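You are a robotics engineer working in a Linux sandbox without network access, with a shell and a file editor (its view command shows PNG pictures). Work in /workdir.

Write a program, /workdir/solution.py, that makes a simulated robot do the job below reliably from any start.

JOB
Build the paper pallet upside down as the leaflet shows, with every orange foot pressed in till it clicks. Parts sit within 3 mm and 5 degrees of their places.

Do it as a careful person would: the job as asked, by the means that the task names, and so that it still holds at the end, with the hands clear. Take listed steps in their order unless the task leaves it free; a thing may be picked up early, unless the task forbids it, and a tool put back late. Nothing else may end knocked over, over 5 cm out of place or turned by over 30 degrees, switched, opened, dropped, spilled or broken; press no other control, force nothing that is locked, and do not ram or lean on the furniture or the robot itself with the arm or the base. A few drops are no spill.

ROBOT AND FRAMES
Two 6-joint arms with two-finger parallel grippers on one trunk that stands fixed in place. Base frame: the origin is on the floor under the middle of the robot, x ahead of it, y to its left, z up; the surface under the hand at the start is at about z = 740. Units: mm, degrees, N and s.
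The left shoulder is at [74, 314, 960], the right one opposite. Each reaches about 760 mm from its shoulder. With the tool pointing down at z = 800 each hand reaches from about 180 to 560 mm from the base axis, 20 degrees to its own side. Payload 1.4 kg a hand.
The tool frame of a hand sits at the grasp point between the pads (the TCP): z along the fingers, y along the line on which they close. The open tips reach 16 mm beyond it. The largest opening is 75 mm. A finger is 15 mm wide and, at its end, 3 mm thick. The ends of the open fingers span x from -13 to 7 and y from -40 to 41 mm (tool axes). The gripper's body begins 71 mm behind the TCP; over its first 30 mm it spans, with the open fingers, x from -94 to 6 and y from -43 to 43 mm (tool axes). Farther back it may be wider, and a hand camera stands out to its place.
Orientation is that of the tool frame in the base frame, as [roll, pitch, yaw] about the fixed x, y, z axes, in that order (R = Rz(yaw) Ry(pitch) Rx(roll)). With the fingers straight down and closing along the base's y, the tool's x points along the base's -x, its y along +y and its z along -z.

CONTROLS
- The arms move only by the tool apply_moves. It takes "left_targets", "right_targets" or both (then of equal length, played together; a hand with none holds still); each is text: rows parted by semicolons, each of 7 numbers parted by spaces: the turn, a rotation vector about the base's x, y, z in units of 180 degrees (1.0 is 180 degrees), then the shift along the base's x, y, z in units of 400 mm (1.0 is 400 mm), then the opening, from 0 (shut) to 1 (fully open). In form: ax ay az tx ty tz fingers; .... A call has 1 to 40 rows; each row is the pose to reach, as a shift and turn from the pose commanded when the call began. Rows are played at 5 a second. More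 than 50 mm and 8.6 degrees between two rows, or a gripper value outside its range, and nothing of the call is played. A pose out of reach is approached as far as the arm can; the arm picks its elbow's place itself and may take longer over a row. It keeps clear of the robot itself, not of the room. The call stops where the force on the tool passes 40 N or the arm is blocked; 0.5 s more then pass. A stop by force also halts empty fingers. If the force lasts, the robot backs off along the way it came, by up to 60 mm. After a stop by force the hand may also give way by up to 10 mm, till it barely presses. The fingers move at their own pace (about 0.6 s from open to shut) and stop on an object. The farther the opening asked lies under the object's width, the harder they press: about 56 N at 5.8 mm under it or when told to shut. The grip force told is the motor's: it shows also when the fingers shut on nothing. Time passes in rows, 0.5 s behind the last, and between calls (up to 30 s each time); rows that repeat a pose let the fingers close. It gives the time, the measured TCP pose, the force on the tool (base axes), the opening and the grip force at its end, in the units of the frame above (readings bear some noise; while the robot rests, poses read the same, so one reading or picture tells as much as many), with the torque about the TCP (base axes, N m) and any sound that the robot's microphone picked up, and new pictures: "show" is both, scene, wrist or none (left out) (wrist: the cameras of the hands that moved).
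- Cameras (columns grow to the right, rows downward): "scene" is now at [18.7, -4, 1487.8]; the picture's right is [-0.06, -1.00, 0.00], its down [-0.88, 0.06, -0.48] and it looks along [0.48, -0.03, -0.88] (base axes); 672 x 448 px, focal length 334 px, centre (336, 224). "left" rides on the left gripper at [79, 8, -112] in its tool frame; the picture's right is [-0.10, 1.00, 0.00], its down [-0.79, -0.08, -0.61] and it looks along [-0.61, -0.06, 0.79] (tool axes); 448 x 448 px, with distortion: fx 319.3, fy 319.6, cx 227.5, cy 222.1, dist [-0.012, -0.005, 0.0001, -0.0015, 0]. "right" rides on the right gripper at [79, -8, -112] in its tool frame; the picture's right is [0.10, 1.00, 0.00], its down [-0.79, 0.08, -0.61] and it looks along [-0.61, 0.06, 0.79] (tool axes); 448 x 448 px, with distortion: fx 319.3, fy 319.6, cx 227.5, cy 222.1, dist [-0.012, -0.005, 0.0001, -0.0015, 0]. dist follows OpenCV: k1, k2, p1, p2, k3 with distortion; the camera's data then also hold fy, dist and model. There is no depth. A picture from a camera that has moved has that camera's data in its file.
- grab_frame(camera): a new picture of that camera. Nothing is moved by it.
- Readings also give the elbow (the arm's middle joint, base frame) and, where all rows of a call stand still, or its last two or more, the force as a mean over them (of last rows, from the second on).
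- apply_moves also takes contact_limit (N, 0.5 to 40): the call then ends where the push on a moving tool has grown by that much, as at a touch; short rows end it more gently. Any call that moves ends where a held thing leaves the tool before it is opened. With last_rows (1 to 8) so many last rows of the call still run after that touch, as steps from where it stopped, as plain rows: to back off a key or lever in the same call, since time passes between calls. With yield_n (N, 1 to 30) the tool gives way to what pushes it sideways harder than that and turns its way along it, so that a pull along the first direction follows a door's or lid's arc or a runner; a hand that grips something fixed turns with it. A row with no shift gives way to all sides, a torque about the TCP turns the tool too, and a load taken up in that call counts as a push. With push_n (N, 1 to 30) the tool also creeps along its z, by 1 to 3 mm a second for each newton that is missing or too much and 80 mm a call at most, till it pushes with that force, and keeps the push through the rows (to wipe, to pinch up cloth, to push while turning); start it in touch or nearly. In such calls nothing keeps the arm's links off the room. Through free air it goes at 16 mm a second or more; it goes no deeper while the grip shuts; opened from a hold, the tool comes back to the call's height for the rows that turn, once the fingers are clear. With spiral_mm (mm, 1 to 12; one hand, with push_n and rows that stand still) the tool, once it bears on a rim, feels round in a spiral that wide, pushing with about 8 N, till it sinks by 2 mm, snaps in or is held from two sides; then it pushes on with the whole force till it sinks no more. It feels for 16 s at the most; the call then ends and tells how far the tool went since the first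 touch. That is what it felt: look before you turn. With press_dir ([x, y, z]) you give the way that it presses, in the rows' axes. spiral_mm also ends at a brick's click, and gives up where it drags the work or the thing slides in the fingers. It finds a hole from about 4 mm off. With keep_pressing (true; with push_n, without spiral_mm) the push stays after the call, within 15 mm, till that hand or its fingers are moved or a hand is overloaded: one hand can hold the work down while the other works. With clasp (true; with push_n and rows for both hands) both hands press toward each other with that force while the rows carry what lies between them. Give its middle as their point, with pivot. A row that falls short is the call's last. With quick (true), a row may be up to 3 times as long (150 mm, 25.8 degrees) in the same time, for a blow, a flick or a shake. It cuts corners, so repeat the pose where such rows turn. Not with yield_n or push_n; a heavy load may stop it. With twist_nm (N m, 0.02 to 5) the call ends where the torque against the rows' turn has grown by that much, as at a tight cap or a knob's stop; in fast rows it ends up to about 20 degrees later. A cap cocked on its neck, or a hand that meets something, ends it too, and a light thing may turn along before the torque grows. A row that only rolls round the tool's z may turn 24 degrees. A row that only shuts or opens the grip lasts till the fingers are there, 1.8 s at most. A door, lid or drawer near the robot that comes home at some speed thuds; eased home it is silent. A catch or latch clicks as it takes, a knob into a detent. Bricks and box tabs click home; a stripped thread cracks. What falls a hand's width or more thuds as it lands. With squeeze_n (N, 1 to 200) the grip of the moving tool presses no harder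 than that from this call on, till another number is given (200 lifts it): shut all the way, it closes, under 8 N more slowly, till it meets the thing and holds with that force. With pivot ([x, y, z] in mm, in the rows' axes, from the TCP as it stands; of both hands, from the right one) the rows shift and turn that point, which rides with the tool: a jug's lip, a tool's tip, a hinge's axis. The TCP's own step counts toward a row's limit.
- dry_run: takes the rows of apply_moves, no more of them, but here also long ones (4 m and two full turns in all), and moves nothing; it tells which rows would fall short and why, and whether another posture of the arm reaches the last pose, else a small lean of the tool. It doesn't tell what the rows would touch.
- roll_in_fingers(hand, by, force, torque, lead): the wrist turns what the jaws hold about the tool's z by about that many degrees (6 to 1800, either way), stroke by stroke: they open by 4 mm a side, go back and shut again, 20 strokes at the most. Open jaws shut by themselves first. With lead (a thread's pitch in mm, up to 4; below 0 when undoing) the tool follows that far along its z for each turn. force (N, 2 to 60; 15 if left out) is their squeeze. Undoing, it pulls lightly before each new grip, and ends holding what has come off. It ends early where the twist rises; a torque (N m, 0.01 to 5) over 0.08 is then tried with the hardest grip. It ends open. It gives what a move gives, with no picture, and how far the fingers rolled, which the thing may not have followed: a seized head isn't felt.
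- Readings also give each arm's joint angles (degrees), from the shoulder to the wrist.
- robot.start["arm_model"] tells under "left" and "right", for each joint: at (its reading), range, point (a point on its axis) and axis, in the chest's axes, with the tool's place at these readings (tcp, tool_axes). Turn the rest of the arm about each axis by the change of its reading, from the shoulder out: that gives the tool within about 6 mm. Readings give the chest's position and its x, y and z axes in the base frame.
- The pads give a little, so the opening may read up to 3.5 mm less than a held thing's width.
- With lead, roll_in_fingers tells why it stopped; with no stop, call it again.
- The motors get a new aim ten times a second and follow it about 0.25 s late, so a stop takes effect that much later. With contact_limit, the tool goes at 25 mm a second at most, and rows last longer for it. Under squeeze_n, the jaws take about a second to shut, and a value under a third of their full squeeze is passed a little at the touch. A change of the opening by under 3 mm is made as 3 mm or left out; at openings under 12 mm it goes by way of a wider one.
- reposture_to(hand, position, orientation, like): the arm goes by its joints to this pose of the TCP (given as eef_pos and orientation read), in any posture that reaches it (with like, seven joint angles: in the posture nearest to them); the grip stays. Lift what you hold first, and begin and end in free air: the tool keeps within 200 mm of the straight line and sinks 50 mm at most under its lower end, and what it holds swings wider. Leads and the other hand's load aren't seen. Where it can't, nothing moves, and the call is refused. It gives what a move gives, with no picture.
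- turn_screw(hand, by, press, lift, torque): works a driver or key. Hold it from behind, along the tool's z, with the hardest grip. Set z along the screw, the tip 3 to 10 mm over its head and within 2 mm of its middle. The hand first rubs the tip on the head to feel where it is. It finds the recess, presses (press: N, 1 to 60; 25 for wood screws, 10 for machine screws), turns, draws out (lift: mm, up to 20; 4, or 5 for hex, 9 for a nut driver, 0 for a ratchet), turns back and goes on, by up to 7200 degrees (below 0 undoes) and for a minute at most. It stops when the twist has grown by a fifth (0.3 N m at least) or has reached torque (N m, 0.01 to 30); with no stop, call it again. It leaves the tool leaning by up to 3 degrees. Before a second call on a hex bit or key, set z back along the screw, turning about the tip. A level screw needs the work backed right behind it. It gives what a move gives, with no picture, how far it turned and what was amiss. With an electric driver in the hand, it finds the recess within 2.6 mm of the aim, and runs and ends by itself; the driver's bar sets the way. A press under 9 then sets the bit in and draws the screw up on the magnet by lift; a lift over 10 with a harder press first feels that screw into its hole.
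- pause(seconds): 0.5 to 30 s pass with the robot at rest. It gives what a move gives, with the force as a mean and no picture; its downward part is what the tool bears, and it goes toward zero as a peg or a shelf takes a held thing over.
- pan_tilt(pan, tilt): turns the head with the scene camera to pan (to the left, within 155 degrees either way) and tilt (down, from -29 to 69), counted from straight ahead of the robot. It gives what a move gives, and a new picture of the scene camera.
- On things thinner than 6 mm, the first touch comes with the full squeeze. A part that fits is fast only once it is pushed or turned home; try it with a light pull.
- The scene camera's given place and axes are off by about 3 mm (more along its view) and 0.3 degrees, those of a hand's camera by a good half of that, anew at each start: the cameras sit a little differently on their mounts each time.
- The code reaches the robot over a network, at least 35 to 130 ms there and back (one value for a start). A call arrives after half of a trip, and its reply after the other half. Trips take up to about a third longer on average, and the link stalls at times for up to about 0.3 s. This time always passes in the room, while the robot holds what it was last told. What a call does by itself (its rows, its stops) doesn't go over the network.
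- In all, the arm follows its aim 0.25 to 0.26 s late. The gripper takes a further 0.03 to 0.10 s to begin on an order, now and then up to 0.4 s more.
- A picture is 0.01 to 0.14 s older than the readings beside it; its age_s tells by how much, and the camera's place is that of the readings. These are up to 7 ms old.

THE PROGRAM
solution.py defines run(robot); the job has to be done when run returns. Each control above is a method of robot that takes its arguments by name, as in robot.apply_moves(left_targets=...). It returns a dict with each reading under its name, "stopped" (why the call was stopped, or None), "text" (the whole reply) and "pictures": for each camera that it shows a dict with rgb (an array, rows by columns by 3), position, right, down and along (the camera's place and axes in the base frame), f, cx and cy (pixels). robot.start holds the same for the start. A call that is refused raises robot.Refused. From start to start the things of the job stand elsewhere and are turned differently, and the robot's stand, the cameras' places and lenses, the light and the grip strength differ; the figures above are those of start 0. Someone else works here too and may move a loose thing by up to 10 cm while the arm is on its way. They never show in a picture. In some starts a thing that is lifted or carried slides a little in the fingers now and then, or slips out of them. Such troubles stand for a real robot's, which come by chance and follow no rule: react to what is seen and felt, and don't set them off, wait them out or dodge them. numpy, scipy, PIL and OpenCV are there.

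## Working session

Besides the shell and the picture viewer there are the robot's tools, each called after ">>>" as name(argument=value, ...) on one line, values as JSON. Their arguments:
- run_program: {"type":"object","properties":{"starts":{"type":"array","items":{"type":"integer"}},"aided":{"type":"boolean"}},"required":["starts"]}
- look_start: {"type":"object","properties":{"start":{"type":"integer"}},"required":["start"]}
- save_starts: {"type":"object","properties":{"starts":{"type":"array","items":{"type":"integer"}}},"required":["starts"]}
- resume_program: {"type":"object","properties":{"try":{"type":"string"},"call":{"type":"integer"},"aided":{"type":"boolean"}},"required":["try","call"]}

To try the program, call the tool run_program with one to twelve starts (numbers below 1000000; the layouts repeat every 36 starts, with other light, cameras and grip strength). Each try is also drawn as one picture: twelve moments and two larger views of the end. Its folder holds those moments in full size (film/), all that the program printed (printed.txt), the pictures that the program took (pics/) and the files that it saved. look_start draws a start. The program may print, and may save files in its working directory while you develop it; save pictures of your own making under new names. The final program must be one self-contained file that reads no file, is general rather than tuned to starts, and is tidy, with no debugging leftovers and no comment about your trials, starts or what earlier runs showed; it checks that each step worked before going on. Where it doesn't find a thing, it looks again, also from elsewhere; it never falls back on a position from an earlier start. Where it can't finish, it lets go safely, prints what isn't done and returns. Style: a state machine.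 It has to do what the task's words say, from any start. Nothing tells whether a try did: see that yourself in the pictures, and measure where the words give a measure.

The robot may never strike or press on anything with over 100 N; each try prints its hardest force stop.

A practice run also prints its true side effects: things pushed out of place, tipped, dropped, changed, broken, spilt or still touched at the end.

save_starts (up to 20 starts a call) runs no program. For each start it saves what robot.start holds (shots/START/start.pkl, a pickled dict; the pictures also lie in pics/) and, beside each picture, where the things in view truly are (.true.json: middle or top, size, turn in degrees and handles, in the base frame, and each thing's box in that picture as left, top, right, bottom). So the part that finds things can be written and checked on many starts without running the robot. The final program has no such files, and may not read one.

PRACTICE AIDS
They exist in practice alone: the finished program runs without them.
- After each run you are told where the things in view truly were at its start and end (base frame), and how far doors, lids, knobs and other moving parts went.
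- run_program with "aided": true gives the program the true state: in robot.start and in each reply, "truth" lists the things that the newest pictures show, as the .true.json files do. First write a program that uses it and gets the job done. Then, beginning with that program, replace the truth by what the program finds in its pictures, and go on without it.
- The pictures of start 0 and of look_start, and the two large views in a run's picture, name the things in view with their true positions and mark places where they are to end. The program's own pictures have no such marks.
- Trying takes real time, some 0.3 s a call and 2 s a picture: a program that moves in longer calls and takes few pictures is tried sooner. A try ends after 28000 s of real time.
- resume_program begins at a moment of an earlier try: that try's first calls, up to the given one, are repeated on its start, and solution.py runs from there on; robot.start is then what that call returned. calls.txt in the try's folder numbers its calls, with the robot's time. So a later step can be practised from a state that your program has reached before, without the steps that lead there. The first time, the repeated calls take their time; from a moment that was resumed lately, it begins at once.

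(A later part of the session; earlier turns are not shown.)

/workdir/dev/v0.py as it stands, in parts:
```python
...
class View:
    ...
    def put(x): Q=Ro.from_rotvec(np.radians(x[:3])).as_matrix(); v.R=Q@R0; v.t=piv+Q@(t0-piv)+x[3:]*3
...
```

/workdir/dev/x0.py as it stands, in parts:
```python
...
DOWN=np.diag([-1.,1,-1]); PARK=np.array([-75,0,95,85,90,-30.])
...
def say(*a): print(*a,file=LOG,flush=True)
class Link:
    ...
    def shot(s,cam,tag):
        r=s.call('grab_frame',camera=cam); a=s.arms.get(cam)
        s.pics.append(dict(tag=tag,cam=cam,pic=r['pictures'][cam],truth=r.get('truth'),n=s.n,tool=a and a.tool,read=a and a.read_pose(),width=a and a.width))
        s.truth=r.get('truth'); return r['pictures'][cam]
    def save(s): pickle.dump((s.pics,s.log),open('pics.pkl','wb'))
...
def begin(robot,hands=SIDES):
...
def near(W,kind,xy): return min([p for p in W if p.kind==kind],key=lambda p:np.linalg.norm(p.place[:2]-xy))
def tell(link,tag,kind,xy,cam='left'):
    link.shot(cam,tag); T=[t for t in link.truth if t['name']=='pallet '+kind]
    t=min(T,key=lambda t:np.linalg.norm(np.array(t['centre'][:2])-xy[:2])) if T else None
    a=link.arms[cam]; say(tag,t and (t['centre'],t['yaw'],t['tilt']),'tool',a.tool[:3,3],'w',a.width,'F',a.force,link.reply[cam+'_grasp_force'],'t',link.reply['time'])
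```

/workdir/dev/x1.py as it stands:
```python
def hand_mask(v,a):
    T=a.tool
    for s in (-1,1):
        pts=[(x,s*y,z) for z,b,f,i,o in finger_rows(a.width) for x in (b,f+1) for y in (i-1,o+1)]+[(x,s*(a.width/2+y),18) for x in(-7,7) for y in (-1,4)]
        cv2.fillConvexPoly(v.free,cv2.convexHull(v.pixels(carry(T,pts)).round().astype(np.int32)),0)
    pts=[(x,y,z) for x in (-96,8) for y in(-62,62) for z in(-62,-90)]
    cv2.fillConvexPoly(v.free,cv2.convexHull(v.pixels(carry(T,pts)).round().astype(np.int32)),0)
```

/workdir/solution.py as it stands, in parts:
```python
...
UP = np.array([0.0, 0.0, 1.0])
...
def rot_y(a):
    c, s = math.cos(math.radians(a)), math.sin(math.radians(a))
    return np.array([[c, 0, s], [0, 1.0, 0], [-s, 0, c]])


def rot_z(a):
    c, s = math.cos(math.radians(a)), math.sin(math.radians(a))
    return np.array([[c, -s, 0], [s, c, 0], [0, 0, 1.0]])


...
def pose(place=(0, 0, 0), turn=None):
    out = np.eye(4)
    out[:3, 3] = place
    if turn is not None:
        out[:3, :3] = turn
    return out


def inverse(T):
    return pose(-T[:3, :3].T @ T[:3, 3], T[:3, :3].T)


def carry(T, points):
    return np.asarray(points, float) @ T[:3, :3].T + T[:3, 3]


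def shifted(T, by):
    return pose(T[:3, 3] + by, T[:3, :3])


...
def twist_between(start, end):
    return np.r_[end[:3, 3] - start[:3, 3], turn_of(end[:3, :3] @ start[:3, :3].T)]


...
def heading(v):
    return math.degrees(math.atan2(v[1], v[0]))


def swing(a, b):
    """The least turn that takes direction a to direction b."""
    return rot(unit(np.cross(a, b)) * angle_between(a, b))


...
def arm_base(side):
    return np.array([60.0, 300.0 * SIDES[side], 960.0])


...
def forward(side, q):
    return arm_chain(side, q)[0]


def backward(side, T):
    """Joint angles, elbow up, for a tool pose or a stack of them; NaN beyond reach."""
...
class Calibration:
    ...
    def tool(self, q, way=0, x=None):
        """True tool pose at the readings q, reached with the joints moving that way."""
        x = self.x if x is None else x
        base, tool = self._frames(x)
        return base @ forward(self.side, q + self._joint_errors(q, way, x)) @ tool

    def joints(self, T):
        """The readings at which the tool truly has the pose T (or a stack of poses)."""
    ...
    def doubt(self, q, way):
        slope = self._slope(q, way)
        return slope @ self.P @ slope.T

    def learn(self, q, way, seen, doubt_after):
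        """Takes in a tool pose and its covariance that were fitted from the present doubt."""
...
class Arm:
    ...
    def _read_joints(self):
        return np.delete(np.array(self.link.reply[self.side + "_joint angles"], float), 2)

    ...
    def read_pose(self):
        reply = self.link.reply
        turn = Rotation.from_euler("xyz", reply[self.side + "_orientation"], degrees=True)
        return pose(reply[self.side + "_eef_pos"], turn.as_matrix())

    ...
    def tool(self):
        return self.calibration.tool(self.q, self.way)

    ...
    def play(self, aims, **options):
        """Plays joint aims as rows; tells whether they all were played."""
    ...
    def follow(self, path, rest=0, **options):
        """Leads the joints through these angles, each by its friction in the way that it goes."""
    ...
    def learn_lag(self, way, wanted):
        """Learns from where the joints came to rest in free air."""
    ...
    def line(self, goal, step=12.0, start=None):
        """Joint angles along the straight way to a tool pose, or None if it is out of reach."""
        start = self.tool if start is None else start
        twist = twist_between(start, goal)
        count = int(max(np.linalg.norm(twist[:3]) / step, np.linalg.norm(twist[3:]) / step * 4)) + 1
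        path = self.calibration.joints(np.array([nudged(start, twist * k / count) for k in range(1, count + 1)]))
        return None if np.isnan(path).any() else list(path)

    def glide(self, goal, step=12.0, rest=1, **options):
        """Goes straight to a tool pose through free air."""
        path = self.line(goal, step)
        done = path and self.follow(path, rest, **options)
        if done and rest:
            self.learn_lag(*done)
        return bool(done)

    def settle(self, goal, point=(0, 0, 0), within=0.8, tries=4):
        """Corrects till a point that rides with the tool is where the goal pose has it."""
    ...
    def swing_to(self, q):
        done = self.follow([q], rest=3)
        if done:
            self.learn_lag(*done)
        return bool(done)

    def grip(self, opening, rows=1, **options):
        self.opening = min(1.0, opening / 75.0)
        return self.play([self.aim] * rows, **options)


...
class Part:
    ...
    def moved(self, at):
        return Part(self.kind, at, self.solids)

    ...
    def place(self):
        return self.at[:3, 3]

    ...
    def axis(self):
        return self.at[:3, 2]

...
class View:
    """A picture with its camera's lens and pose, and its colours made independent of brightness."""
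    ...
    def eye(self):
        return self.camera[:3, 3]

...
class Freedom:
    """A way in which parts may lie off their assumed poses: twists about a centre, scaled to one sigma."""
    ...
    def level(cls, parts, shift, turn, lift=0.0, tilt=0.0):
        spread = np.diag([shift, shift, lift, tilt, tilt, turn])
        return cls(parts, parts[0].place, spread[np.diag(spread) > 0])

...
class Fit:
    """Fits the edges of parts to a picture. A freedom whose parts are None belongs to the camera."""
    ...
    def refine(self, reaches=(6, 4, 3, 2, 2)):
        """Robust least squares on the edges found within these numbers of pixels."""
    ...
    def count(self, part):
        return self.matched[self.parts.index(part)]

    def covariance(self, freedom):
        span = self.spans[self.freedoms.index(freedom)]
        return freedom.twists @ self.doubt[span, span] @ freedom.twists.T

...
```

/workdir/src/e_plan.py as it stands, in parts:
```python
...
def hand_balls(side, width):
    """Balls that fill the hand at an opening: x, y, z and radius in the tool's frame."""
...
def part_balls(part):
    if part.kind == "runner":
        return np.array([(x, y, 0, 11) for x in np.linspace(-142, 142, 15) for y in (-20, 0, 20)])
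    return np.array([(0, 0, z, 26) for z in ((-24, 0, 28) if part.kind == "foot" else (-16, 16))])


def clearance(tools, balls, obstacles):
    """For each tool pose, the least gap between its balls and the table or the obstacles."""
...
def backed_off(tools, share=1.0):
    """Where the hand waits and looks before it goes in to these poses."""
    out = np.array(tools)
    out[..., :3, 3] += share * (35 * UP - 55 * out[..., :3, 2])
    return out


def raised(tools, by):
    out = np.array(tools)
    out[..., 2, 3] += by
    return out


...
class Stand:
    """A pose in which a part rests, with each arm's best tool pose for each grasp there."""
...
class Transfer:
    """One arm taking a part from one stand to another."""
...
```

View /workdir/dev/a.png

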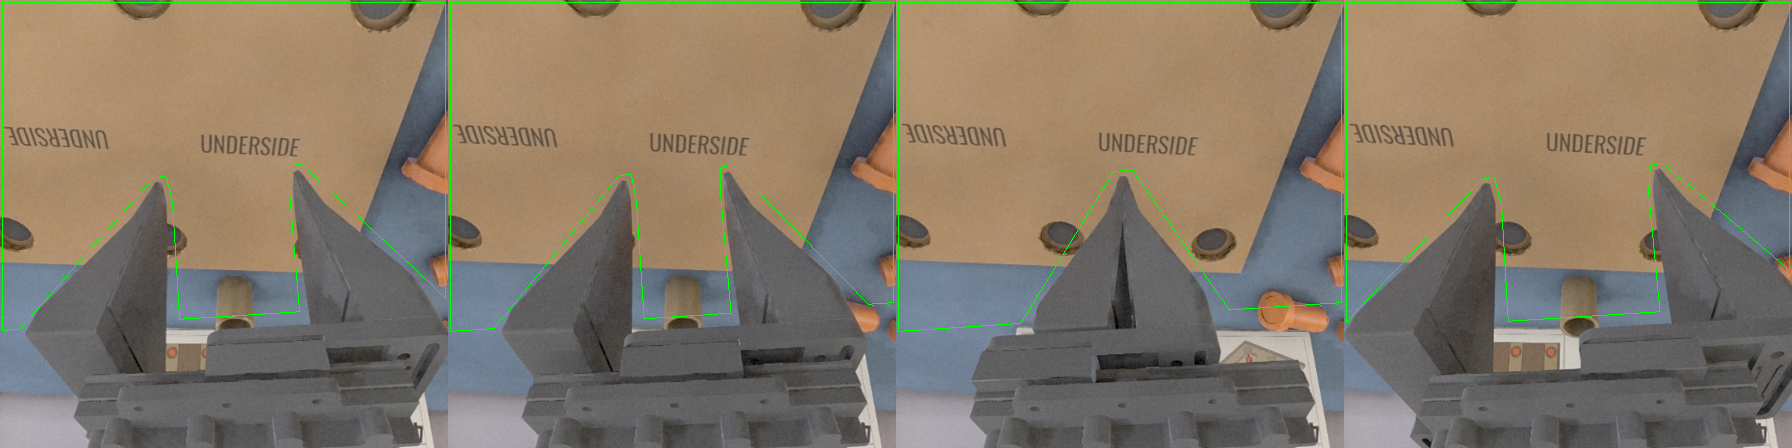

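```bash
cd /workdir && cat >> dev/x1.py <<'EOF'
def wrist(link,a,tag):
    v=View(link.shot(a.side,tag)); mount=inverse(a.read_pose())@v.camera; v.camera=a.tool@mount
    hand_mask(v,a); return v,mount
def see(link,a,W,free,tag,search=True):
    v,mount=wrist(link,a,tag); T0=a.tool
    cam=Freedom(None,T0[:3,3],np.linalg.cholesky(a.calibration.doubt(a.q,a.way)).T)
    parts=[p for p in W if p is not a.held]
    moving=[p for p in parts if p.kind!='deck' and np.linalg.norm(p.place-T0[:3,3])<260]
    f=Fit(v,[p for p in parts if p.kind=='deck']+moving,[cam]+[Freedom.level([p],3 if p in free else 1,4 if p.kind=='foot' else 1) for p in moving],[a.held] if a.held else [])
    if a.held: a.held.at=T0@a.hold
    f.refine((10,6,4,3,2,2))
    a.calibration.learn(a.q,a.way,v.camera@inverse(mount),f.covariance(cam))
    say('see',tag,f.shown,f.matched,twist_between(T0,a.tool))
    if a.held:
        T=a.tool; v.camera=T@mount; a.held.at=H0=T@a.hold; R=T[:3,:3]
        tw=[np.r_[R[:,i]*s,0,0,0] for i,s in enumerate((2,1.5,2))]+[np.r_[0,0,0,R[:,i]*s] for i,s in enumerate((.7,2,.7))]
        g=Fit(v,[a.held],[Freedom([a.held],T[:3,3],tw)]).refine((10,6,4,3,2,2)); a.hold=inverse(T)@a.held.at
        say('   held',g.shown,g.matched,g.amounts*[2,1.5,2,.7,2,.7],np.sqrt(np.diag(g.doubt))*[2,1.5,2,.7,2,.7])
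def travel(a,goal,W):
    obst=[p for p in W if p is not a.held]+ROBOT_BODY; balls=hand_balls(a.side,a.width)
    if a.held:
        b=part_balls(a.held); balls=np.vstack([balls,np.c_[carry(a.hold,b[:,:3]),b[:,3]]])
    for up in range(0,240,30):
        ends=[shifted(T,UP*max(0,min(a.tool[2,3],goal[2,3])+up-T[2,3])) for T in (a.tool,goal)]
        qa,qb=[a.calibration.joints(T) for T in ends]
        if np.isnan(qa+qb).any(): continue
        g=clearance(np.array([a.calibration.tool(qa+(qb-qa)*k) for k in np.linspace(0,1,25)]),balls,obst)
        if g.min()>min(15,g[0]-1,g[-1]-1) and g.min()>3 and g[3:-3].min()>12: break
    else: say('NO WAY')
    path=a.line(ends[0],30)+[qb]+a.line(goal,20,ends[1])
    d=a.follow(path,3)
    if d: a.learn_lag(*d)
def lag(link,a,tag):
    r=link.reply; link.stiff.append((a.side,a.aim.copy(),a.q.copy(),a.force,np.array(r[a.side+'_wrist_torque'])))
    say(tag,'tool',a.tool[:3,3],'F',a.force,'lag',a.aim-a.q)
def transfer(link,W,part,goal,arms,off=(0,0,0),hover=25,sink=2):
    obst=[p for p in W if p is not part]+ROBOT_BODY
    t=Transfer(arms,Stand(part.kind,part.at,obst),Stand(part.kind,goal,obst)); say('plan',part.kind,t.cost)
    a=t.arm; say(a.side,t.grasp.along,t.grasp.lean,a.calibration.joints(t.take),a.calibration.joints(t.put))
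    a.opening=t.grasp.opening/75; travel(a,backed_off(t.take),W)
    rel=inverse(part.at)@t.take; see(link,a,W,[part],'pick')
    a.glide(backed_off(part.at@rel,.35)); see(link,a,W,[part],'pick2'); G=part.at@rel
    a.glide(G,8); a.settle(G,within=1.2); a.grip(0,6,squeeze_n=25); tell(link,'gripped',part.kind,part.place,a.side)
    a.held=part; a.hold=inverse(a.tool)@part.at
    a.glide(raised(a.tool,70)); see(link,a,W,[],'lifted')
    travel(a,raised(t.put,hover+35),W); see(link,a,W,[],'high')
    def aim():
        at=t.put@a.hold
        if part.kind=='runner': at=goal if goal[:3,0]@at[:3,0]>0 else goal@pose(turn=rot_z(180))
        else: at=pose(goal[:3,3],swing(at[:3,2],goal[:3,2])@at[:3,:3])
        return shifted(at@inverse(a.hold),off)
    a.glide(raised(aim(),hover)); see(link,a,W,[],'hover')
    point=carry(a.hold,(0,0,{'core':-30,'foot':-41,'runner':0}[part.kind]))
    a.settle(raised(aim(),hover-5),point,.7); say('miss',twist_between(a.tool@a.hold,aim()@a.hold)); tell(link,'hover',part.kind,goal[:3,3],a.side)
    a.follow(a.line(raised(aim(),-sink),3),2); lag(link,a,'down'); say('miss',twist_between(a.tool@a.hold,aim()@a.hold)); tell(link,'down',part.kind,goal[:3,3],a.side)
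    a.grip(t.grasp.opening,4); a.held=None; part.at=aim()@a.hold; tell(link,'released',part.kind,goal[:3,3],a.side)
    a.glide(backed_off(a.tool)); see(link,a,W,[part],'placed'); say('seen at',part.place,'goal',goal[:3,3]); tell(link,'left',part.kind,goal[:3,3],a.side)
    return a
def park(a,W):
    travel(a,a.calibration.tool(PARK),W)
def fix_feet(link,W):
    v=View(link.pics[0]['pic'])
    for p in W:
        if p.kind=='foot' and abs(p.axis[2])<.5:
            c=[]
            for h in range(0,360,15):
                q=p.moved(pose(p.place,rot_z(h)@rot_y(84.3))); f=Fit(v,[q],[Freedom.level([q],4,8)]).refine((3,2,2)); c.append((f.count(q),h,q.at))
            p.at=pose(p.place,max(c)[2][:3,:3])
EOF
cat > dev/e6.py <<'EOF'
def run(robot):
    link,W,deck=begin(robot); L,R=link.arms['left'],link.arms['right']; link.stiff=[]
    try:
        fix_feet(link,W)
        hole=lambda c,s,z: deck.at@pose((c,s*110,z))
        transfer(link,W,near(W,'core',(332,405)),hole(0,-1,30),[L])
        transfer(link,W,near(W,'core',(446,451)),hole(0,1,30),[L],off=(0,3,0))
        park(L,W)
        transfer(link,W,near(W,'runner',(413,-300)),deck.at@pose((0,0,60),rot_z(90)),[R],hover=28,sink=4)
        park(R,W)
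        link.shot('scene','runner'); say([t for t in link.truth if abs(t['centre'][1]+41)<30])
        for xy,s in (((411,313),-1),((369,208),1)):
            foot=near(W,'foot',xy)
            transfer(link,W,foot,hole(0,s,68+41-40),[L],hover=55,sink=0)
            T=[t for t in link.truth if t['name']=='pallet foot']; t=min(T,key=lambda t:np.linalg.norm(np.array(t['centre'][:2])-foot.place[:2]))
            foot.at=pose(np.r_[hole(0,s,0)[:2,3],t['centre'][2]]); top=foot.place+[0,0,41]
            Rr=rot_z(heading(top-arm_base('left')))@rot_y(0 if s<0 else -22)@DOWN; P=pose(top,Rr)@pose((0,0,-16))
            L.opening=0; travel(L,raised(P,40),W); see(link,L,W,[],'press'); L.glide(raised(P,8)); L.settle(raised(P,4)); lag(link,L,'above')
            q0=L.q.copy(); J=np.array([twist_between(forward('left',q0),forward('left',q0+np.eye(6)[i]*.01))[:3]/.01 for i in range(6)])
            L.follow(L.line(raised(P,-4),3),2); lag(link,L,'touch'); base=L.aim.copy()
            for F in (3,6,9,12,15,18,22,26,30):
                tau=(J*57.3/1000)@np.array([0,0,-F]); dq=np.degrees(tau/np.array([80,80,80,40,40,40]))
                L.play([base+dq]*3); lag(link,L,'F%d'%F); tell(link,'F%d'%F,'foot',foot.place)
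                if np.linalg.norm(L.force)>33 or not L.aim_known: break
            L.play([base]*2); L.glide(raised(P,60)); tell(link,'pressed','foot',foot.place)
        park(L,W); link.shot('scene','end'); say([t for t in link.truth if abs(t['centre'][1]+41)<30])
    finally: link.save(); pickle.dump(link.stiff,open('stiff.pkl','wb'))
EOF
cat src/*.py dev/x0.py dev/x1.py dev/e6.py > solution.py
```

```text
(no output)
```

>>> run_program(starts=[6], aided=true)

```text
start 6: the program crashed; ended at 224 s after 179 calls; force stops 0; side effects: none; picture: runs/012_start6/film.png
truly, at the start (base frame, mm): pallet deck middle [395.0, -41.0, 750.0], turned -88.0 degrees; pallet core middle [275.0, 246.0, 770.0], turned -22.0 degrees; pallet core middle [332.0, 405.0, 770.0], turned -172.0 degrees; pallet core middle [342.0, 514.0, 770.0], turned 121.0 degrees; pallet core middle [594.0, 46.0, 770.0], turned 95.0 degrees; pallet core middle [446.0, 451.0, 770.0], turned -96.0 degrees; pallet core middle [542.0, 434.0, 770.0], turned 37.0 degrees; pallet runner middle [413.0, -300.0, 748.0], turned -89.0 degrees; pallet runner middle [450.0, -422.0, 748.0], turned -90.0 degrees; pallet runner middle [384.0, -558.0, 748.0], turned 102.0 degrees; pallet foot middle [369.0, 208.0, 761.0], turned -103.0 degrees; pallet foot middle [508.0, 307.0, 761.0], turned -144.0 degrees; pallet foot middle [411.0, 313.0, 761.0], turned -89.0 degrees; pallet foot middle [256.0, 364.0, 761.0], turned 21.0 degrees; pallet foot middle [604.0, 260.0, 761.0], turned 134.0 degrees; pallet foot middle [638.0, 387.0, 761.0], turned -58.0 degrees
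truly, at the end (base frame, mm): pallet deck middle [395.0, -41.0, 750.0], turned -88.0 degrees; pallet core middle [275.0, 246.0, 770.0], turned -22.0 degrees; pallet core middle [594.0, 46.0, 770.0], turned 95.0 degrees; pallet core middle [542.0, 434.0, 770.0], turned 37.0 degrees; pallet runner middle [397.0, -42.0, 815.0], turned -88.0 degrees; pallet runner middle [450.0, -422.0, 748.0], turned -90.0 degrees; pallet runner middle [384.0, -558.0, 748.0], turned 102.0 degrees; pallet foot middle [513.0, -48.0, 851.0], turned -165.0 degrees; pallet foot middle [508.0, 307.0, 761.0], turned -144.0 degrees; pallet foot middle [286.0, -46.0, 793.0], turned 31.0 degrees; pallet foot middle [256.0, 364.0, 761.0], turned 21.0 degrees; pallet foot middle [638.0, 387.0, 761.0], turned -58.0 degrees; pallet leaflet middle [773.0, 109.0, 873.0], turned -86.0 degrees
Traceback (most recent call last):
  File "solution.py", line 1018, in run
    L.opening=0; travel(L,raised(P,40),W); see(link,L,W,[],'press'); L.glide(raised(P,8)); L.settle(raised(P,4)); lag(link,L,'above')
                 ~~~~~~^^^^^^^^^^^^^^^^^^
  File "solution.py", line 962, in travel
    path=a.line(ends[0],30)+[qb]+a.line(goal,20,ends[1])
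         ~~~~~~~~~~~~~~~~~~~~~~~^~~~~~~~~~~~~~~~~~~~~~~~
TypeError: can only concatenate list (not "NoneType") to list
```

```bash
cd /workdir && tail -n +7 runs/012_start6/log.txt | cut -c1-250 | sed 's/  */ /g'; python - <<'EOF'
import pickle
P,_=pickle.load(open('/workdir/runs/012_start6/pics.pkl','rb')); print([(i,p['tag']) for i,p in enumerate(P) if p['tag'] in('pick','runner','press')],len(P))
EOF
```

```text
plan core 0.11875076464570439
left 16 -8 [-21.2 22.44 124.72 26.69 88.39 -0.44] [55.7 42.01 88.79 42.89 88.16 -1.5 ]
see pick [ 0 0 98 96 94 82 0 38 70 13] [ 0. 0. 96. 96. 93. 76. 0. 38. 67. 12.] [-1.59 -1.73 1.5 -0.68 -0.03 0.29]
see pick2 [ 0 0 97 59 51 16 0 20 65 32] [ 0. 0. 88. 56. 51. 16. 0. 19. 59. 29.] [-0.12 -0.34 -0.09 -0.12 0.06 0.01]
gripped ([332.0, 404.0, 770.0], -172.0, 0) tool [329.62 403.9 786.61] w 41.3 F [-0.2 1.2 3.8] 20.7 t 46.5
see lifted [ 0 0 96 30 23 0 56 68 0] [ 0. 0. 96. 30. 22. 0. 56. 65. 0.] [ 0.12 0.61 0.56 0.02 -0.12 0.13]
 held [61] [51.] [-0.11 -1.52 0.6 -0.14 -0.11 0.03] [0.23 0.12 0.32 0.21 0.22 0.69]
see high [55] [55.] [-2.93 -0.43 -0.14 0.1 -0.05 -0.36]
 held [59] [52.] [-0.48 1.58 0.33 -0.05 -0.03 -0.01] [0.22 0.13 0.29 0.23 0.21 0.69]
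see hover [35] [34.] [ 1.03 0.56 -0.08 -0. -0.05 0.14]
 held [60] [45.] [ 0.28 0.29 0.03 0.03 0.02 -0.01] [0.23 0.13 0.31 0.24 0.21 0.69]
miss [ -0.89 -0.54 -18.72 -0.21 0.19 -0.11]
hover ([286.0, -45.0, 800.0], 110.0, 1) tool [283.88 -42.62 816.23] w 41.3 F [ 2.7 -2.5 -2.2] 20.3 t 58.3
down tool [283.86 -44.2 798.41] F [-0.1 0.3 0.6] lag [ 0.08 0.82 0.96 -1.23 -0.54 -0.38]
miss [-0.82 1.14 -0.9 0.1 0.02 -0.06]
down ([285.0, -47.0, 782.0], 110.0, 0) tool [283.86 -44.2 798.41] w 41.3 F [-0.1 0.3 0.6] 20.6 t 60.7
released ([285.0, -47.0, 780.0], 110.0, 0) tool [283.26 -43.75 794.63] w 60.2 F [-2.4 0.9 0.3] 0.0 t 62.3
see placed [58 76] [58. 47.] [ 0.34 -0.06 0.54 0.03 -0.07 -0.02]
seen at [285.11 -45.15 780. ] goal [285.07 -44.84 780. ]
left ([285.0, -47.0, 780.0], 110.0, 0) tool [279.81 -37.68 890.35] w 60.2 F [-0.9 0.7 -1.9] 0.0 t 64.7
plan core 0.48252333666129155
left 16 -24 [-21.5 33.18 109.62 14.52 88.95 -0.61] [36.29 62.54 51.95 42.55 88.15 -1.04]
see pick [ 0 13 95 65 40 0 0 36] [ 0. 13. 91. 65. 39. 0. 0. 36.] [ 0.23 1.26 0.18 -0.1 -0.03 0.3 ]
see pick2 [ 0 1 85 39 0 23 0 0 25 21] [ 0. 1. 79. 34. 0. 22. 0. 0. 18. 21.] [-0. -0.09 0.49 -0.04 -0.03 0.01]
gripped ([446.0, 449.0, 770.0], -96.0, 0) tool [443.9 450.19 786.27] w 42.4 F [-3.3 -0.9 0.5] 20.9 t 79.2
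see lifted [ 0 0 37 26 0 0 42] [ 0. 0. 37. 26. 0. 0. 42.] [ 0.63 -0.04 0.94 -0.03 -0.16 -0.01]
 held [66] [55.] [ 0.88 -1.2 1.07 0.05 0.2 -0.01] [0.2 0.12 0.27 0.34 0.23 0.64]
see high [56 0 46] [56. 0. 45.] [-2.64 -3.32 1.72 -0.03 0. -0.37]
 held [68] [56.] [-0.95 0.85 0.55 -0.32 0.08 0.14] [0.2 0.13 0.27 0.34 0.22 0.64]
see hover [41 0 53] [41. 0. 52.] [ 1.29 2.06 -0.03 0.11 -0.05 0.31]
 held [67] [49.] [ 0.29 -0.13 -0. 0.05 0.06 -0.02] [0.21 0.14 0.28 0.35 0.22 0.64]
miss [ -3.45 1.64 -24.11 0.31 0.46 0. ]
hover ([507.0, -34.0, 804.0], -154.0, 1) tool [505.92 -33.8 821.92] w 42.4 F [ 0.1 -0.4 -1.8] 21.0 t 91.0
down tool [502.3 -31.85 806.02] F [ 1.5 -0.1 7.1] lag [ 0.38 1.91 1.84 -2.48 -0.1 0.73]
miss [ 0.26 -0.37 -8.19 0.11 0.18 0.02]
down ([504.0, -32.0, 790.0], -154.0, 1) tool [502.3 -31.85 806.02] w 42.4 F [ 1.5 -0.1 7.1] 21.4 t 93.8
released ([507.0, -41.0, 785.0], -155.0, 16) tool [501.4 -31.29 795.38] w 60.2 F [ 1.7 -0.4 0.9] 0.0 t 95.4
see placed [46 0 96 74] [42. 0. 95. 23.] [-0.15 0.37 -0.2 -0.05 0.1 0.1 ]
seen at [510.98 -44.96 780. ] goal [504.93 -37.16 780. ]
left ([507.0, -41.0, 785.0], -155.0, 16) tool [482.61 -16.9 879.75] w 60.2 F [-1.7 0.9 -1.1] 0.0 t 97.8
plan runner 0.8740138963217199
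right 0 -18 [ -0.27 30.99 119.58 12.99 89.21 -2. ] [37.7 35.86 93.24 37.6 99.91 33.58]
see pick [ 31 101 62] [31. 88. 59.] [ 0.37 1.33 -0.22 0.35 -0.02 0.28]
see pick2 [ 16 107 28] [16. 95. 28.] [-0.52 -0.58 0.36 0.08 0.06 0.01]
gripped ([413.0, -299.0, 748.0], -89.0, 0) tool [ 412.9 -297.74 761.37] w 56.4 F [-1.9 -0.5 -1.1] 23.8 t 118.2
see lifted [20 65] [18. 61.] [ 0.53 -0.05 0.29 0.08 -0.12 0.05]
 held [92] [85.] [-2.07 1.68 2.57 0.08 -0.08 -0.02] [0.73 0.14 0.35 0.46 0.12 0.15]
see high [55 0 6 0] [54. 0. 6. 0.] [-0.35 -1.16 -1.43 -0.56 0.14 0.24]
 held [93] [66.] [-0.19 -0.46 0.25 0.04 -0.05 0.01] [0.85 0.14 0.4 0.46 0.14 0.15]
see hover [48 0 17 0] [48. 0. 15. 0.] [ 0.96 -1.83 -0.43 -0.15 0.01 -0.27]
 held [92] [67.] [-0.64 0.34 0.14 0.01 0.01 0.03] [0.85 0.14 0.39 0.46 0.13 0.15]
miss [ 0.46 -0.54 -23.48 0.05 -0.17 -0.01]
hover ([391.0, -41.0, 835.0], -87.0, 0) tool [390.35 -40.72 848.8 ] w 56.4 F [-4.7 -3. -1. ] 23.3 t 128.7
down tool [394.61 -40.98 830.42] F [-1.7 0.4 6.6] lag [-0.18 1.84 1.53 -1.86 -0.59 -0.02]
miss [-4.18 -0.23 -5.21 0.12 1.24 0.41]
down ([396.0, -42.0, 817.0], -88.0, 2) tool [394.61 -40.98 830.42] w 56.4 F [-1.7 0.4 6.6] 23.5 t 131.7
released ([396.0, -42.0, 816.0], -88.0, 2) tool [392.52 -42.62 821.3 ] w 72.6 F [-1.1 -0.2 1.9] 0.0 t 133.4
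see placed [ 66 0 0 107] [66. 0. 0. 54.] [ 0.23 0.07 -0.52 -0.1 -0.1 0.06]
seen at [408.09 -39.61 810. ] goal [395. -41. 810.]
left ([396.0, -42.0, 816.0], -88.0, 2) tool [376. -43.14 904.7 ] w 72.6 F [ 0.9 -0.7 -2. ] 0.0 t 135.8
[{'name': 'pallet deck', 'centre': [395.0, -41.0, 750.0], 'size': [400.0, 300.0, 20.0], 'yaw': -88.0, 'tilt': 0, 'foot_top_z': [740.0, 760.0]}, {'name': 'pallet core', 'centre': [285.0, -47.0, 780.0], 'size': [44.0, 44.0, 60.0], 'yaw': 109.0, 'tilt':
plan foot 1.6034471454775892
left 35 48 [ -9.77 20.08 146.89 -19.17 73.54 -22.85] [34.44 42.5 96.06 47.41 40.35 83.08]
see pick [36 18 0 68 65 55 52 0] [25. 18. 0. 59. 63. 41. 48. 0.] [ 0.41 0.78 -0.26 -0.1 -0.25 0.34]
see pick2 [13 0 0 36 46 20 40 3 47] [11. 0. 0. 36. 34. 15. 37. 3. 39.] [ 0.58 0.67 -0. 0.03 -0.13 0.17]
gripped ([411.0, 313.0, 761.0], -87.0, 84) tool [374.03 324.49 762.94] w 46.7 F [-0.2 -1. 2.2] 22.7 t 152.3
see lifted [40 0 0 52 53 28 0 0] [31. 0. 0. 51. 51. 27. 0. 0.] [ 0.69 0.39 0.78 0.01 -0.24 0.14]
 held [31] [28.] [ 1.42 -0.62 -1.35 0.15 2.27 0.16] [0.3 0.16 0.34 0.68 0.93 0.67]
see high [54 0 20] [53. 0. 14.] [ 0.03 0.38 -1.08 0.17 -0.1 0. ]
 held [31] [28.] [ 0.72 -0.12 -1.1 0.02 0.49 0.02] [0.26 0.14 0.32 0.68 0.9 0.68]
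see hover [49 0 12] [49. 0. 11.] [-0.31 0.31 -0.73 0.11 -0.02 -0.03]
 held [31] [29.] [-0.06 -0.09 0.33 -0. 0.13 -0. ] [0.27 0.14 0.32 0.68 0.9 0.68]
miss [ -0.54 -0.14 -49.97 0.04 0.07 0.11]
hover ([286.0, -45.0, 869.0], 35.0, 3) tool [283.65 -45.67 904.81] w 46.7 F [0.4 0.9 1.8] 22.2 t 162.0
down tool [282.26 -46.59 854.95] F [-0.2 0.7 1.3] lag [ 0.32 1.17 0.49 -0.23 0.18 0.3 ]
miss [ 0.69 0.85 -0.12 0.16 0.33 -0.07]
down ([285.0, -46.0, 819.0], 35.0, 3) tool [282.26 -46.59 854.95] w 46.7 F [-0.2 0.7 1.3] 22.4 t 166.4
released ([285.0, -46.0, 793.0], 33.0, 0) tool [281.33 -46. 853.39] w 63.7 F [1.3 0.4 0.6] 0.1 t 168.0
see placed [53 0 0 33 45] [53. 0. 0. 23. 16.] [ 1.08 -0.11 0.29 -0.05 -0.21 -0.12]
seen at [285.77 -41.83 819. ] goal [285.07 -44.84 819. ]
left ([285.0, -46.0, 793.0], 33.0, 0) tool [304.87 -17.92 927.12] w 63.7 F [-1.2 0.1 -1.7] 0.1 t 170.2
see press [54 0 0 79 34] [53. 0. 0. 29. 31.] [-0.42 0.66 -0.17 -0.01 0.11 0.01]
above tool [284.85 -45.15 853.91] F [-0.1 0. 0.7] lag [ 0.1 1.49 0.34 -0.43 0.09 -0.23]
touch tool [285.21 -45.43 849.35] F [-1.2 0.4 4.5] lag [ 0.13 1.72 0.73 -0.89 0.06 -0.21]
F3 tool [285.39 -45.72 849.24] F [-0.2 0.7 6.9] lag [ 0.12 2.55 1.15 -1.02 0.08 -0.23]
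F3 ([285.0, -46.0, 792.0], 33.0, 0) tool [285.39 -45.72 849.24] w 0.0 F [-0.2 0.7 6.9] 0.1 t 179.9
F6 tool [285.05 -45.28 848.15] F [-2. 2.1 8.6] lag [ 0.08 3.21 1.62 -1.38 0.09 -0.27]
F6 ([285.0, -46.0, 792.0], 33.0, 0) tool [285.05 -45.28 848.15] w 0.0 F [-2. 2.1 8.6] 0.0 t 181.3
F9 tool [284.86 -44.99 847.73] F [-0.2 0. 12.6] lag [ 0.06 4.05 1.92 -1.5 0.11 -0.22]
F9 ([285.0, -46.0, 792.0], 33.0, 0) tool [284.86 -44.99 847.73] w 0.0 F [-0.2 0. 12.6] 0.0 t 182.5
F12 tool [284.77 -44.79 847.29] F [-1. 0.9 14.8] lag [ 0.07 4.78 2.44 -1.84 0.12 -0.23]
F12 ([285.0, -46.0, 792.0], 33.0, 1) tool [284.77 -44.79 847.29] w 0.0 F [-1. 0.9 14.8] 0.0 t 183.7
F15 tool [284.34 -44.28 846.7 ] F [-0.3 0.5 17.5] lag [ 0.04 5.51 2.89 -2.27 0.13 -0.24]
F15 ([285.0, -45.0, 792.0], 33.0, 1) tool [284.34 -44.28 846.7 ] w 0.0 F [-0.3 0.5 17.5] 0.0 t 185.0
 call 143 apply_moves {} None {'heard': 'snap'}
F18 tool [284.32 -44.29 845.4 ] F [ 0.7 0.3 19.9] lag [ 0.03 6.17 3.31 -2.33 0.14 -0.25]
F18 ([285.0, -45.0, 791.0], 33.0, 1) tool [284.32 -44.29 845.4 ] w 0.0 F [ 0.7 0.3 19.9] 0.1 t 186.2
F22 tool [283.75 -43.87 845.1 ] F [ 0.6 -0.2 23.8] lag [ 0. 7.37 3.67 -2.54 0.17 -0.29]
F22 ([285.0, -45.0, 791.0], 33.0, 1) tool [283.75 -43.87 845.1 ] w 0.0 F [ 0.6 -0.2 23.8] 0.0 t 187.5
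F26 tool [282.76 -42.77 843.53] F [ 1.6 -1.1 27. ] lag [-0.04 8.31 4.06 -2.93 0.17 -0.23]
F26 ([285.0, -45.0, 791.0], 33.0, 1) tool [282.76 -42.77 843.53] w 0.0 F [ 1.6 -1.1 27. ] 0.2 t 188.7
F30 tool [282.23 -41.81 839.66] F [ 0.8 -1. 29.1] lag [ 0.01 8.87 4.63 -3.2 0.18 -0.3 ]
F30 ([285.0, -45.0, 791.0], 33.0, 1) tool [282.23 -41.81 839.66] w 0.0 F [ 0.8 -1. 29.1] 0.0 t 190.0
 call 152 apply_moves {} None {'heard': 'pop'}
pressed ([286.0, -46.0, 793.0], 31.0, 0) tool [284.97 -43.9 907.41] w 0.0 F [-2. 1.6 -1.7] 0.0 t 193.2
plan foot 3.186029667462987
left 35 -78 [10.59 48.76 88.12 51.63 76.98 -4.67] [ 24.6 46.97 105.4 -44.12 41.89 -13.86]
see pick [54 0 15 63 21 0 0] [46. 0. 6. 58. 21. 0. 0.] [ 0.97 1.94 0.35 0.02 -0.23 0.21]
see pick2 [29 0 0 0 65 2 0 0] [27. 0. 0. 0. 59. 0. 0. 0.] [ 0.19 -1.15 0.23 -0.05 -0.08 -0.14]
gripped ([369.0, 208.0, 760.0], -103.0, 84) tool [401.77 202.53 766.86] w 47.0 F [-4.5 1.2 0.9] 23.1 t 203.6
see lifted [35 0 0 5 16 0 0] [28. 0. 0. 1. 16. 0. 0.] [ 1.12 -0.57 0.13 -0.03 -0.24 -0.04]
 held [46] [43.] [ 0.66 -0.01 1.29 0.08 0.28 -0.36] [0.29 0.14 0.47 0.69 0.69 0.24]
see high [0. 0. 0. 0.] [0. 0. 0. 0.] [ 0. -0. 0. -0. -0. -0.]
 held [49] [36.] [-0.45 1.36 2.86 0.02 -0.58 -0.21] [0.46 0.18 0.66 0.68 0.89 0.28]
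see hover [0. 0. 0. 0. 0. 0.] [0. 0. 0. 0. 0. 0.] [ 0. 0. 0. -0. -0. 0.]
 held [59] [42.] [-1.64 -0.21 1.62 0.03 -0.14 -0.1 ] [0.23 0.19 0.45 0.68 0.92 0.27]
miss [ 0.31 0.59 -49.85 0.05 0.04 0.06]
hover ([505.0, -35.0, 868.0], -162.0, 0) tool [501.06 -29.66 900.6 ] w 47.0 F [ 0.2 -1.1 3.2] 23.1 t 215.9
down tool [503. -38.39 888.2 ] F [-4.3 0.8 8.5] lag [-0.26 3.13 1.25 3.48 2.75 -1.23]
miss [ -3.94 11.79 -38.54 4.15 5.17 3.03]
down ([506.0, -41.0, 859.0], -164.0, 6) tool [503. -38.39 888.2 ] w 47.0 F [-4.3 0.8 8.5] 23.3 t 220.3
released ([513.0, -48.0, 851.0], -165.0, 21) tool [498.39 -31.29 849.73] w 64.0 F [-0.2 -0.3 0.9] 0.1 t 222.1
see placed [ 0 0 0 0 49 45 0] [ 0. 0. 0. 0. 17. 6. 0.] [ 0.47 1.59 -1.74 0.09 0.21 0.2 ]
seen at [505.93 -38.53 819. ] goal [504.93 -37.16 819. ]
left ([513.0, -48.0, 851.0], -165.0, 21) tool [485.53 21.94 898.2 ] w 64.0 F [ 3. -1.7 -1.3] 0.0 t 224.2
NO WAY
[(7, 'pick'), (18, 'pick'), (29, 'pick'), (40, 'runner'), (41, 'pick'), (52, 'press'), (63, 'pick')] 74
```

```bash
cd /workdir && cat > dev/sheet.py <<'EOF'
import sys,pickle,cv2,numpy as np
P,_=pickle.load(open(sys.argv[1]+'/pics.pkl','rb'))
idx=[]
for t in sys.argv[2].split(','):
    a=t.split('-'); idx+=list(range(int(a[0]),int(a[-1])+1))
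sc=float(sys.argv[3]) if len(sys.argv)>3 else .75
ims=[]
for i in idx:
    if i>=len(P): continue
    p=P[i]; im=p['pic']['rgb'][:,:,::-1]
    if p['cam']=='scene': im=cv2.resize(im[20:320,170:470],(448,448))
    im=(255*(im/255)**.75).astype(np.uint8)
    im=cv2.resize(im,None,fx=sc,fy=sc,interpolation=cv2.INTER_AREA if sc<1 else cv2.INTER_CUBIC).copy(); cv2.putText(im,f"{i} {p['tag']}",(4,im.shape[0]-8),0,.55,(0,255,255),1); ims.append(im)
n=min(len(ims),int(1800/ims[0].shape[1]))
while len(ims)%n: ims.append(ims[0]*0)
cv2.imwrite('/workdir/dev/a.png',np.vstack([np.hstack(ims[i:i+n]) for i in range(0,len(ims),n)]))
EOF
python dev/sheet.py runs/012_start6 12,13,16,24,25,27,30,35,38,46,47,49,50,52,62,68 1.0
```

```text
(no output)
```

View /workdir/dev/a.png

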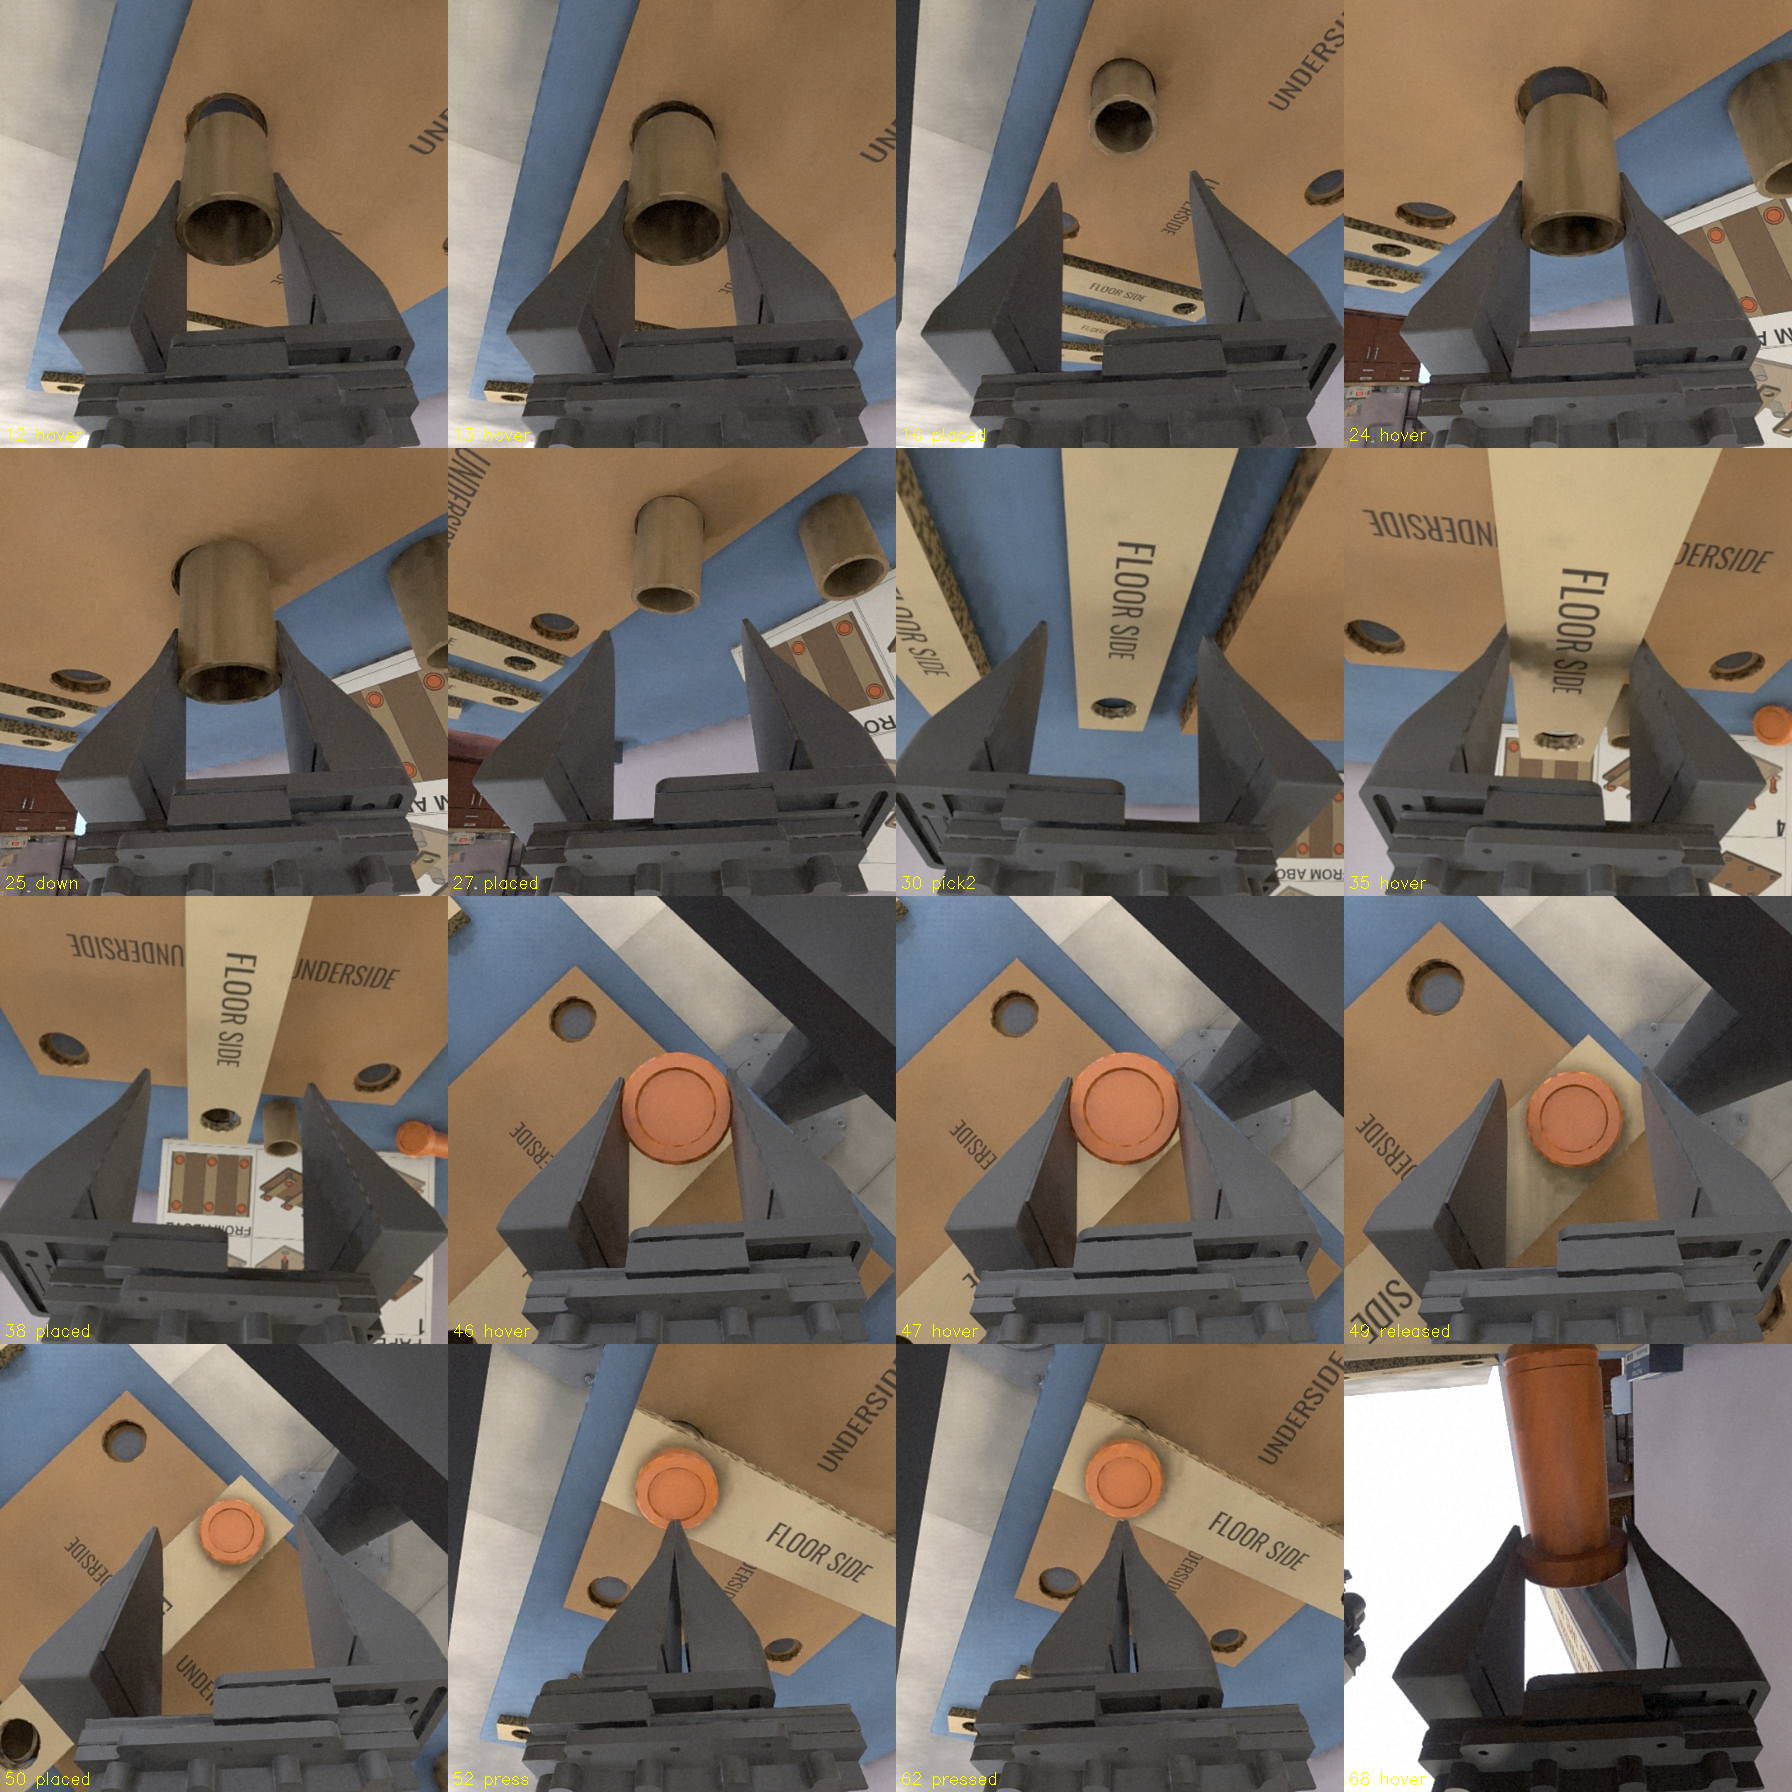

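```bash
cd /workdir && cat > dev/e7.py <<'EOF'
def run(robot):
    link=Link(robot); a=link.arms['left']; a.aim_known=True; D=[]
    try:
        for q0 in ([36,58,55,45,88,0],[10,15,115,45,70,40]):
            q0=np.array(q0,float); q0[1]-=8; a.swing_to(q0); base=a.aim.copy(); off=np.zeros(6)
            for step,n,rows in ((.25,14,1),(-.25,16,1),(.25,16,3),(-1,5,1),(0,4,3),(1,5,1),(0,3,3),(-.1,30,1)):
                for k in range(n):
                    off+=step; a.play([base+off]*rows); D.append((step,rows,a.aim.copy(),backward('left',a.read_pose()),a._read_joints(),link.reply['time']))
    finally: pickle.dump(D,open('steps.pkl','wb'))
EOF
cat src/*.py dev/x0.py dev/x1.py dev/e7.py > solution.py
```

```text
(no output)
```

>>> run_program(starts=[6])

```text
start 6: the program ran to its end; ended at 170 s after 188 calls; force stops 0; side effects: none; picture: runs/013_start6/film.png
truly, at the start (base frame, mm): pallet deck middle [395.0, -41.0, 750.0], turned -88.0 degrees; pallet core middle [275.0, 246.0, 770.0], turned -22.0 degrees; pallet core middle [332.0, 405.0, 770.0], turned -172.0 degrees; pallet core middle [342.0, 514.0, 770.0], turned 121.0 degrees; pallet core middle [594.0, 46.0, 770.0], turned 95.0 degrees; pallet core middle [446.0, 451.0, 770.0], turned -96.0 degrees; pallet core middle [542.0, 434.0, 770.0], turned 37.0 degrees; pallet runner middle [413.0, -300.0, 748.0], turned -89.0 degrees; pallet runner middle [450.0, -422.0, 748.0], turned -90.0 degrees; pallet runner middle [384.0, -558.0, 748.0], turned 102.0 degrees; pallet foot middle [369.0, 208.0, 761.0], turned -103.0 degrees; pallet foot middle [508.0, 307.0, 761.0], turned -144.0 degrees; pallet foot middle [411.0, 313.0, 761.0], turned -89.0 degrees; pallet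 foot middle [256.0, 364.0, 761.0], turned 21.0 degrees; pallet foot middle [604.0, 260.0, 761.0], turned 134.0 degrees; pallet foot middle [638.0, 387.0, 761.0], turned -58.0 degrees
truly, at the end (base frame, mm): pallet deck middle [395.0, -41.0, 750.0], turned -88.0 degrees; pallet core middle [275.0, 246.0, 770.0], turned -22.0 degrees; pallet core middle [332.0, 405.0, 770.0], turned -172.0 degrees; pallet core middle [342.0, 514.0, 770.0], turned 121.0 degrees; pallet core middle [594.0, 46.0, 770.0], turned 95.0 degrees; pallet core middle [446.0, 451.0, 770.0], turned -96.0 degrees; pallet core middle [542.0, 434.0, 770.0], turned 37.0 degrees; pallet runner middle [413.0, -300.0, 748.0], turned -89.0 degrees; pallet runner middle [450.0, -422.0, 748.0], turned -90.0 degrees; pallet runner middle [384.0, -558.0, 748.0], turned 102.0 degrees; pallet foot middle [369.0, 208.0, 761.0], turned -103.0 degrees; pallet foot middle [508.0, 307.0, 761.0], turned -144.0 degrees; pallet foot middle [411.0, 313.0, 761.0], turned -89.0 degrees; pallet foot middle [256.0, 364.0, 761.0], turned 21.0 degrees; pallet foot middle [604.0, 260.0, 761.0], turned 134.0 degrees; pallet foot middle [638.0, 387.0, 761.0], turned -58.0 degrees
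```

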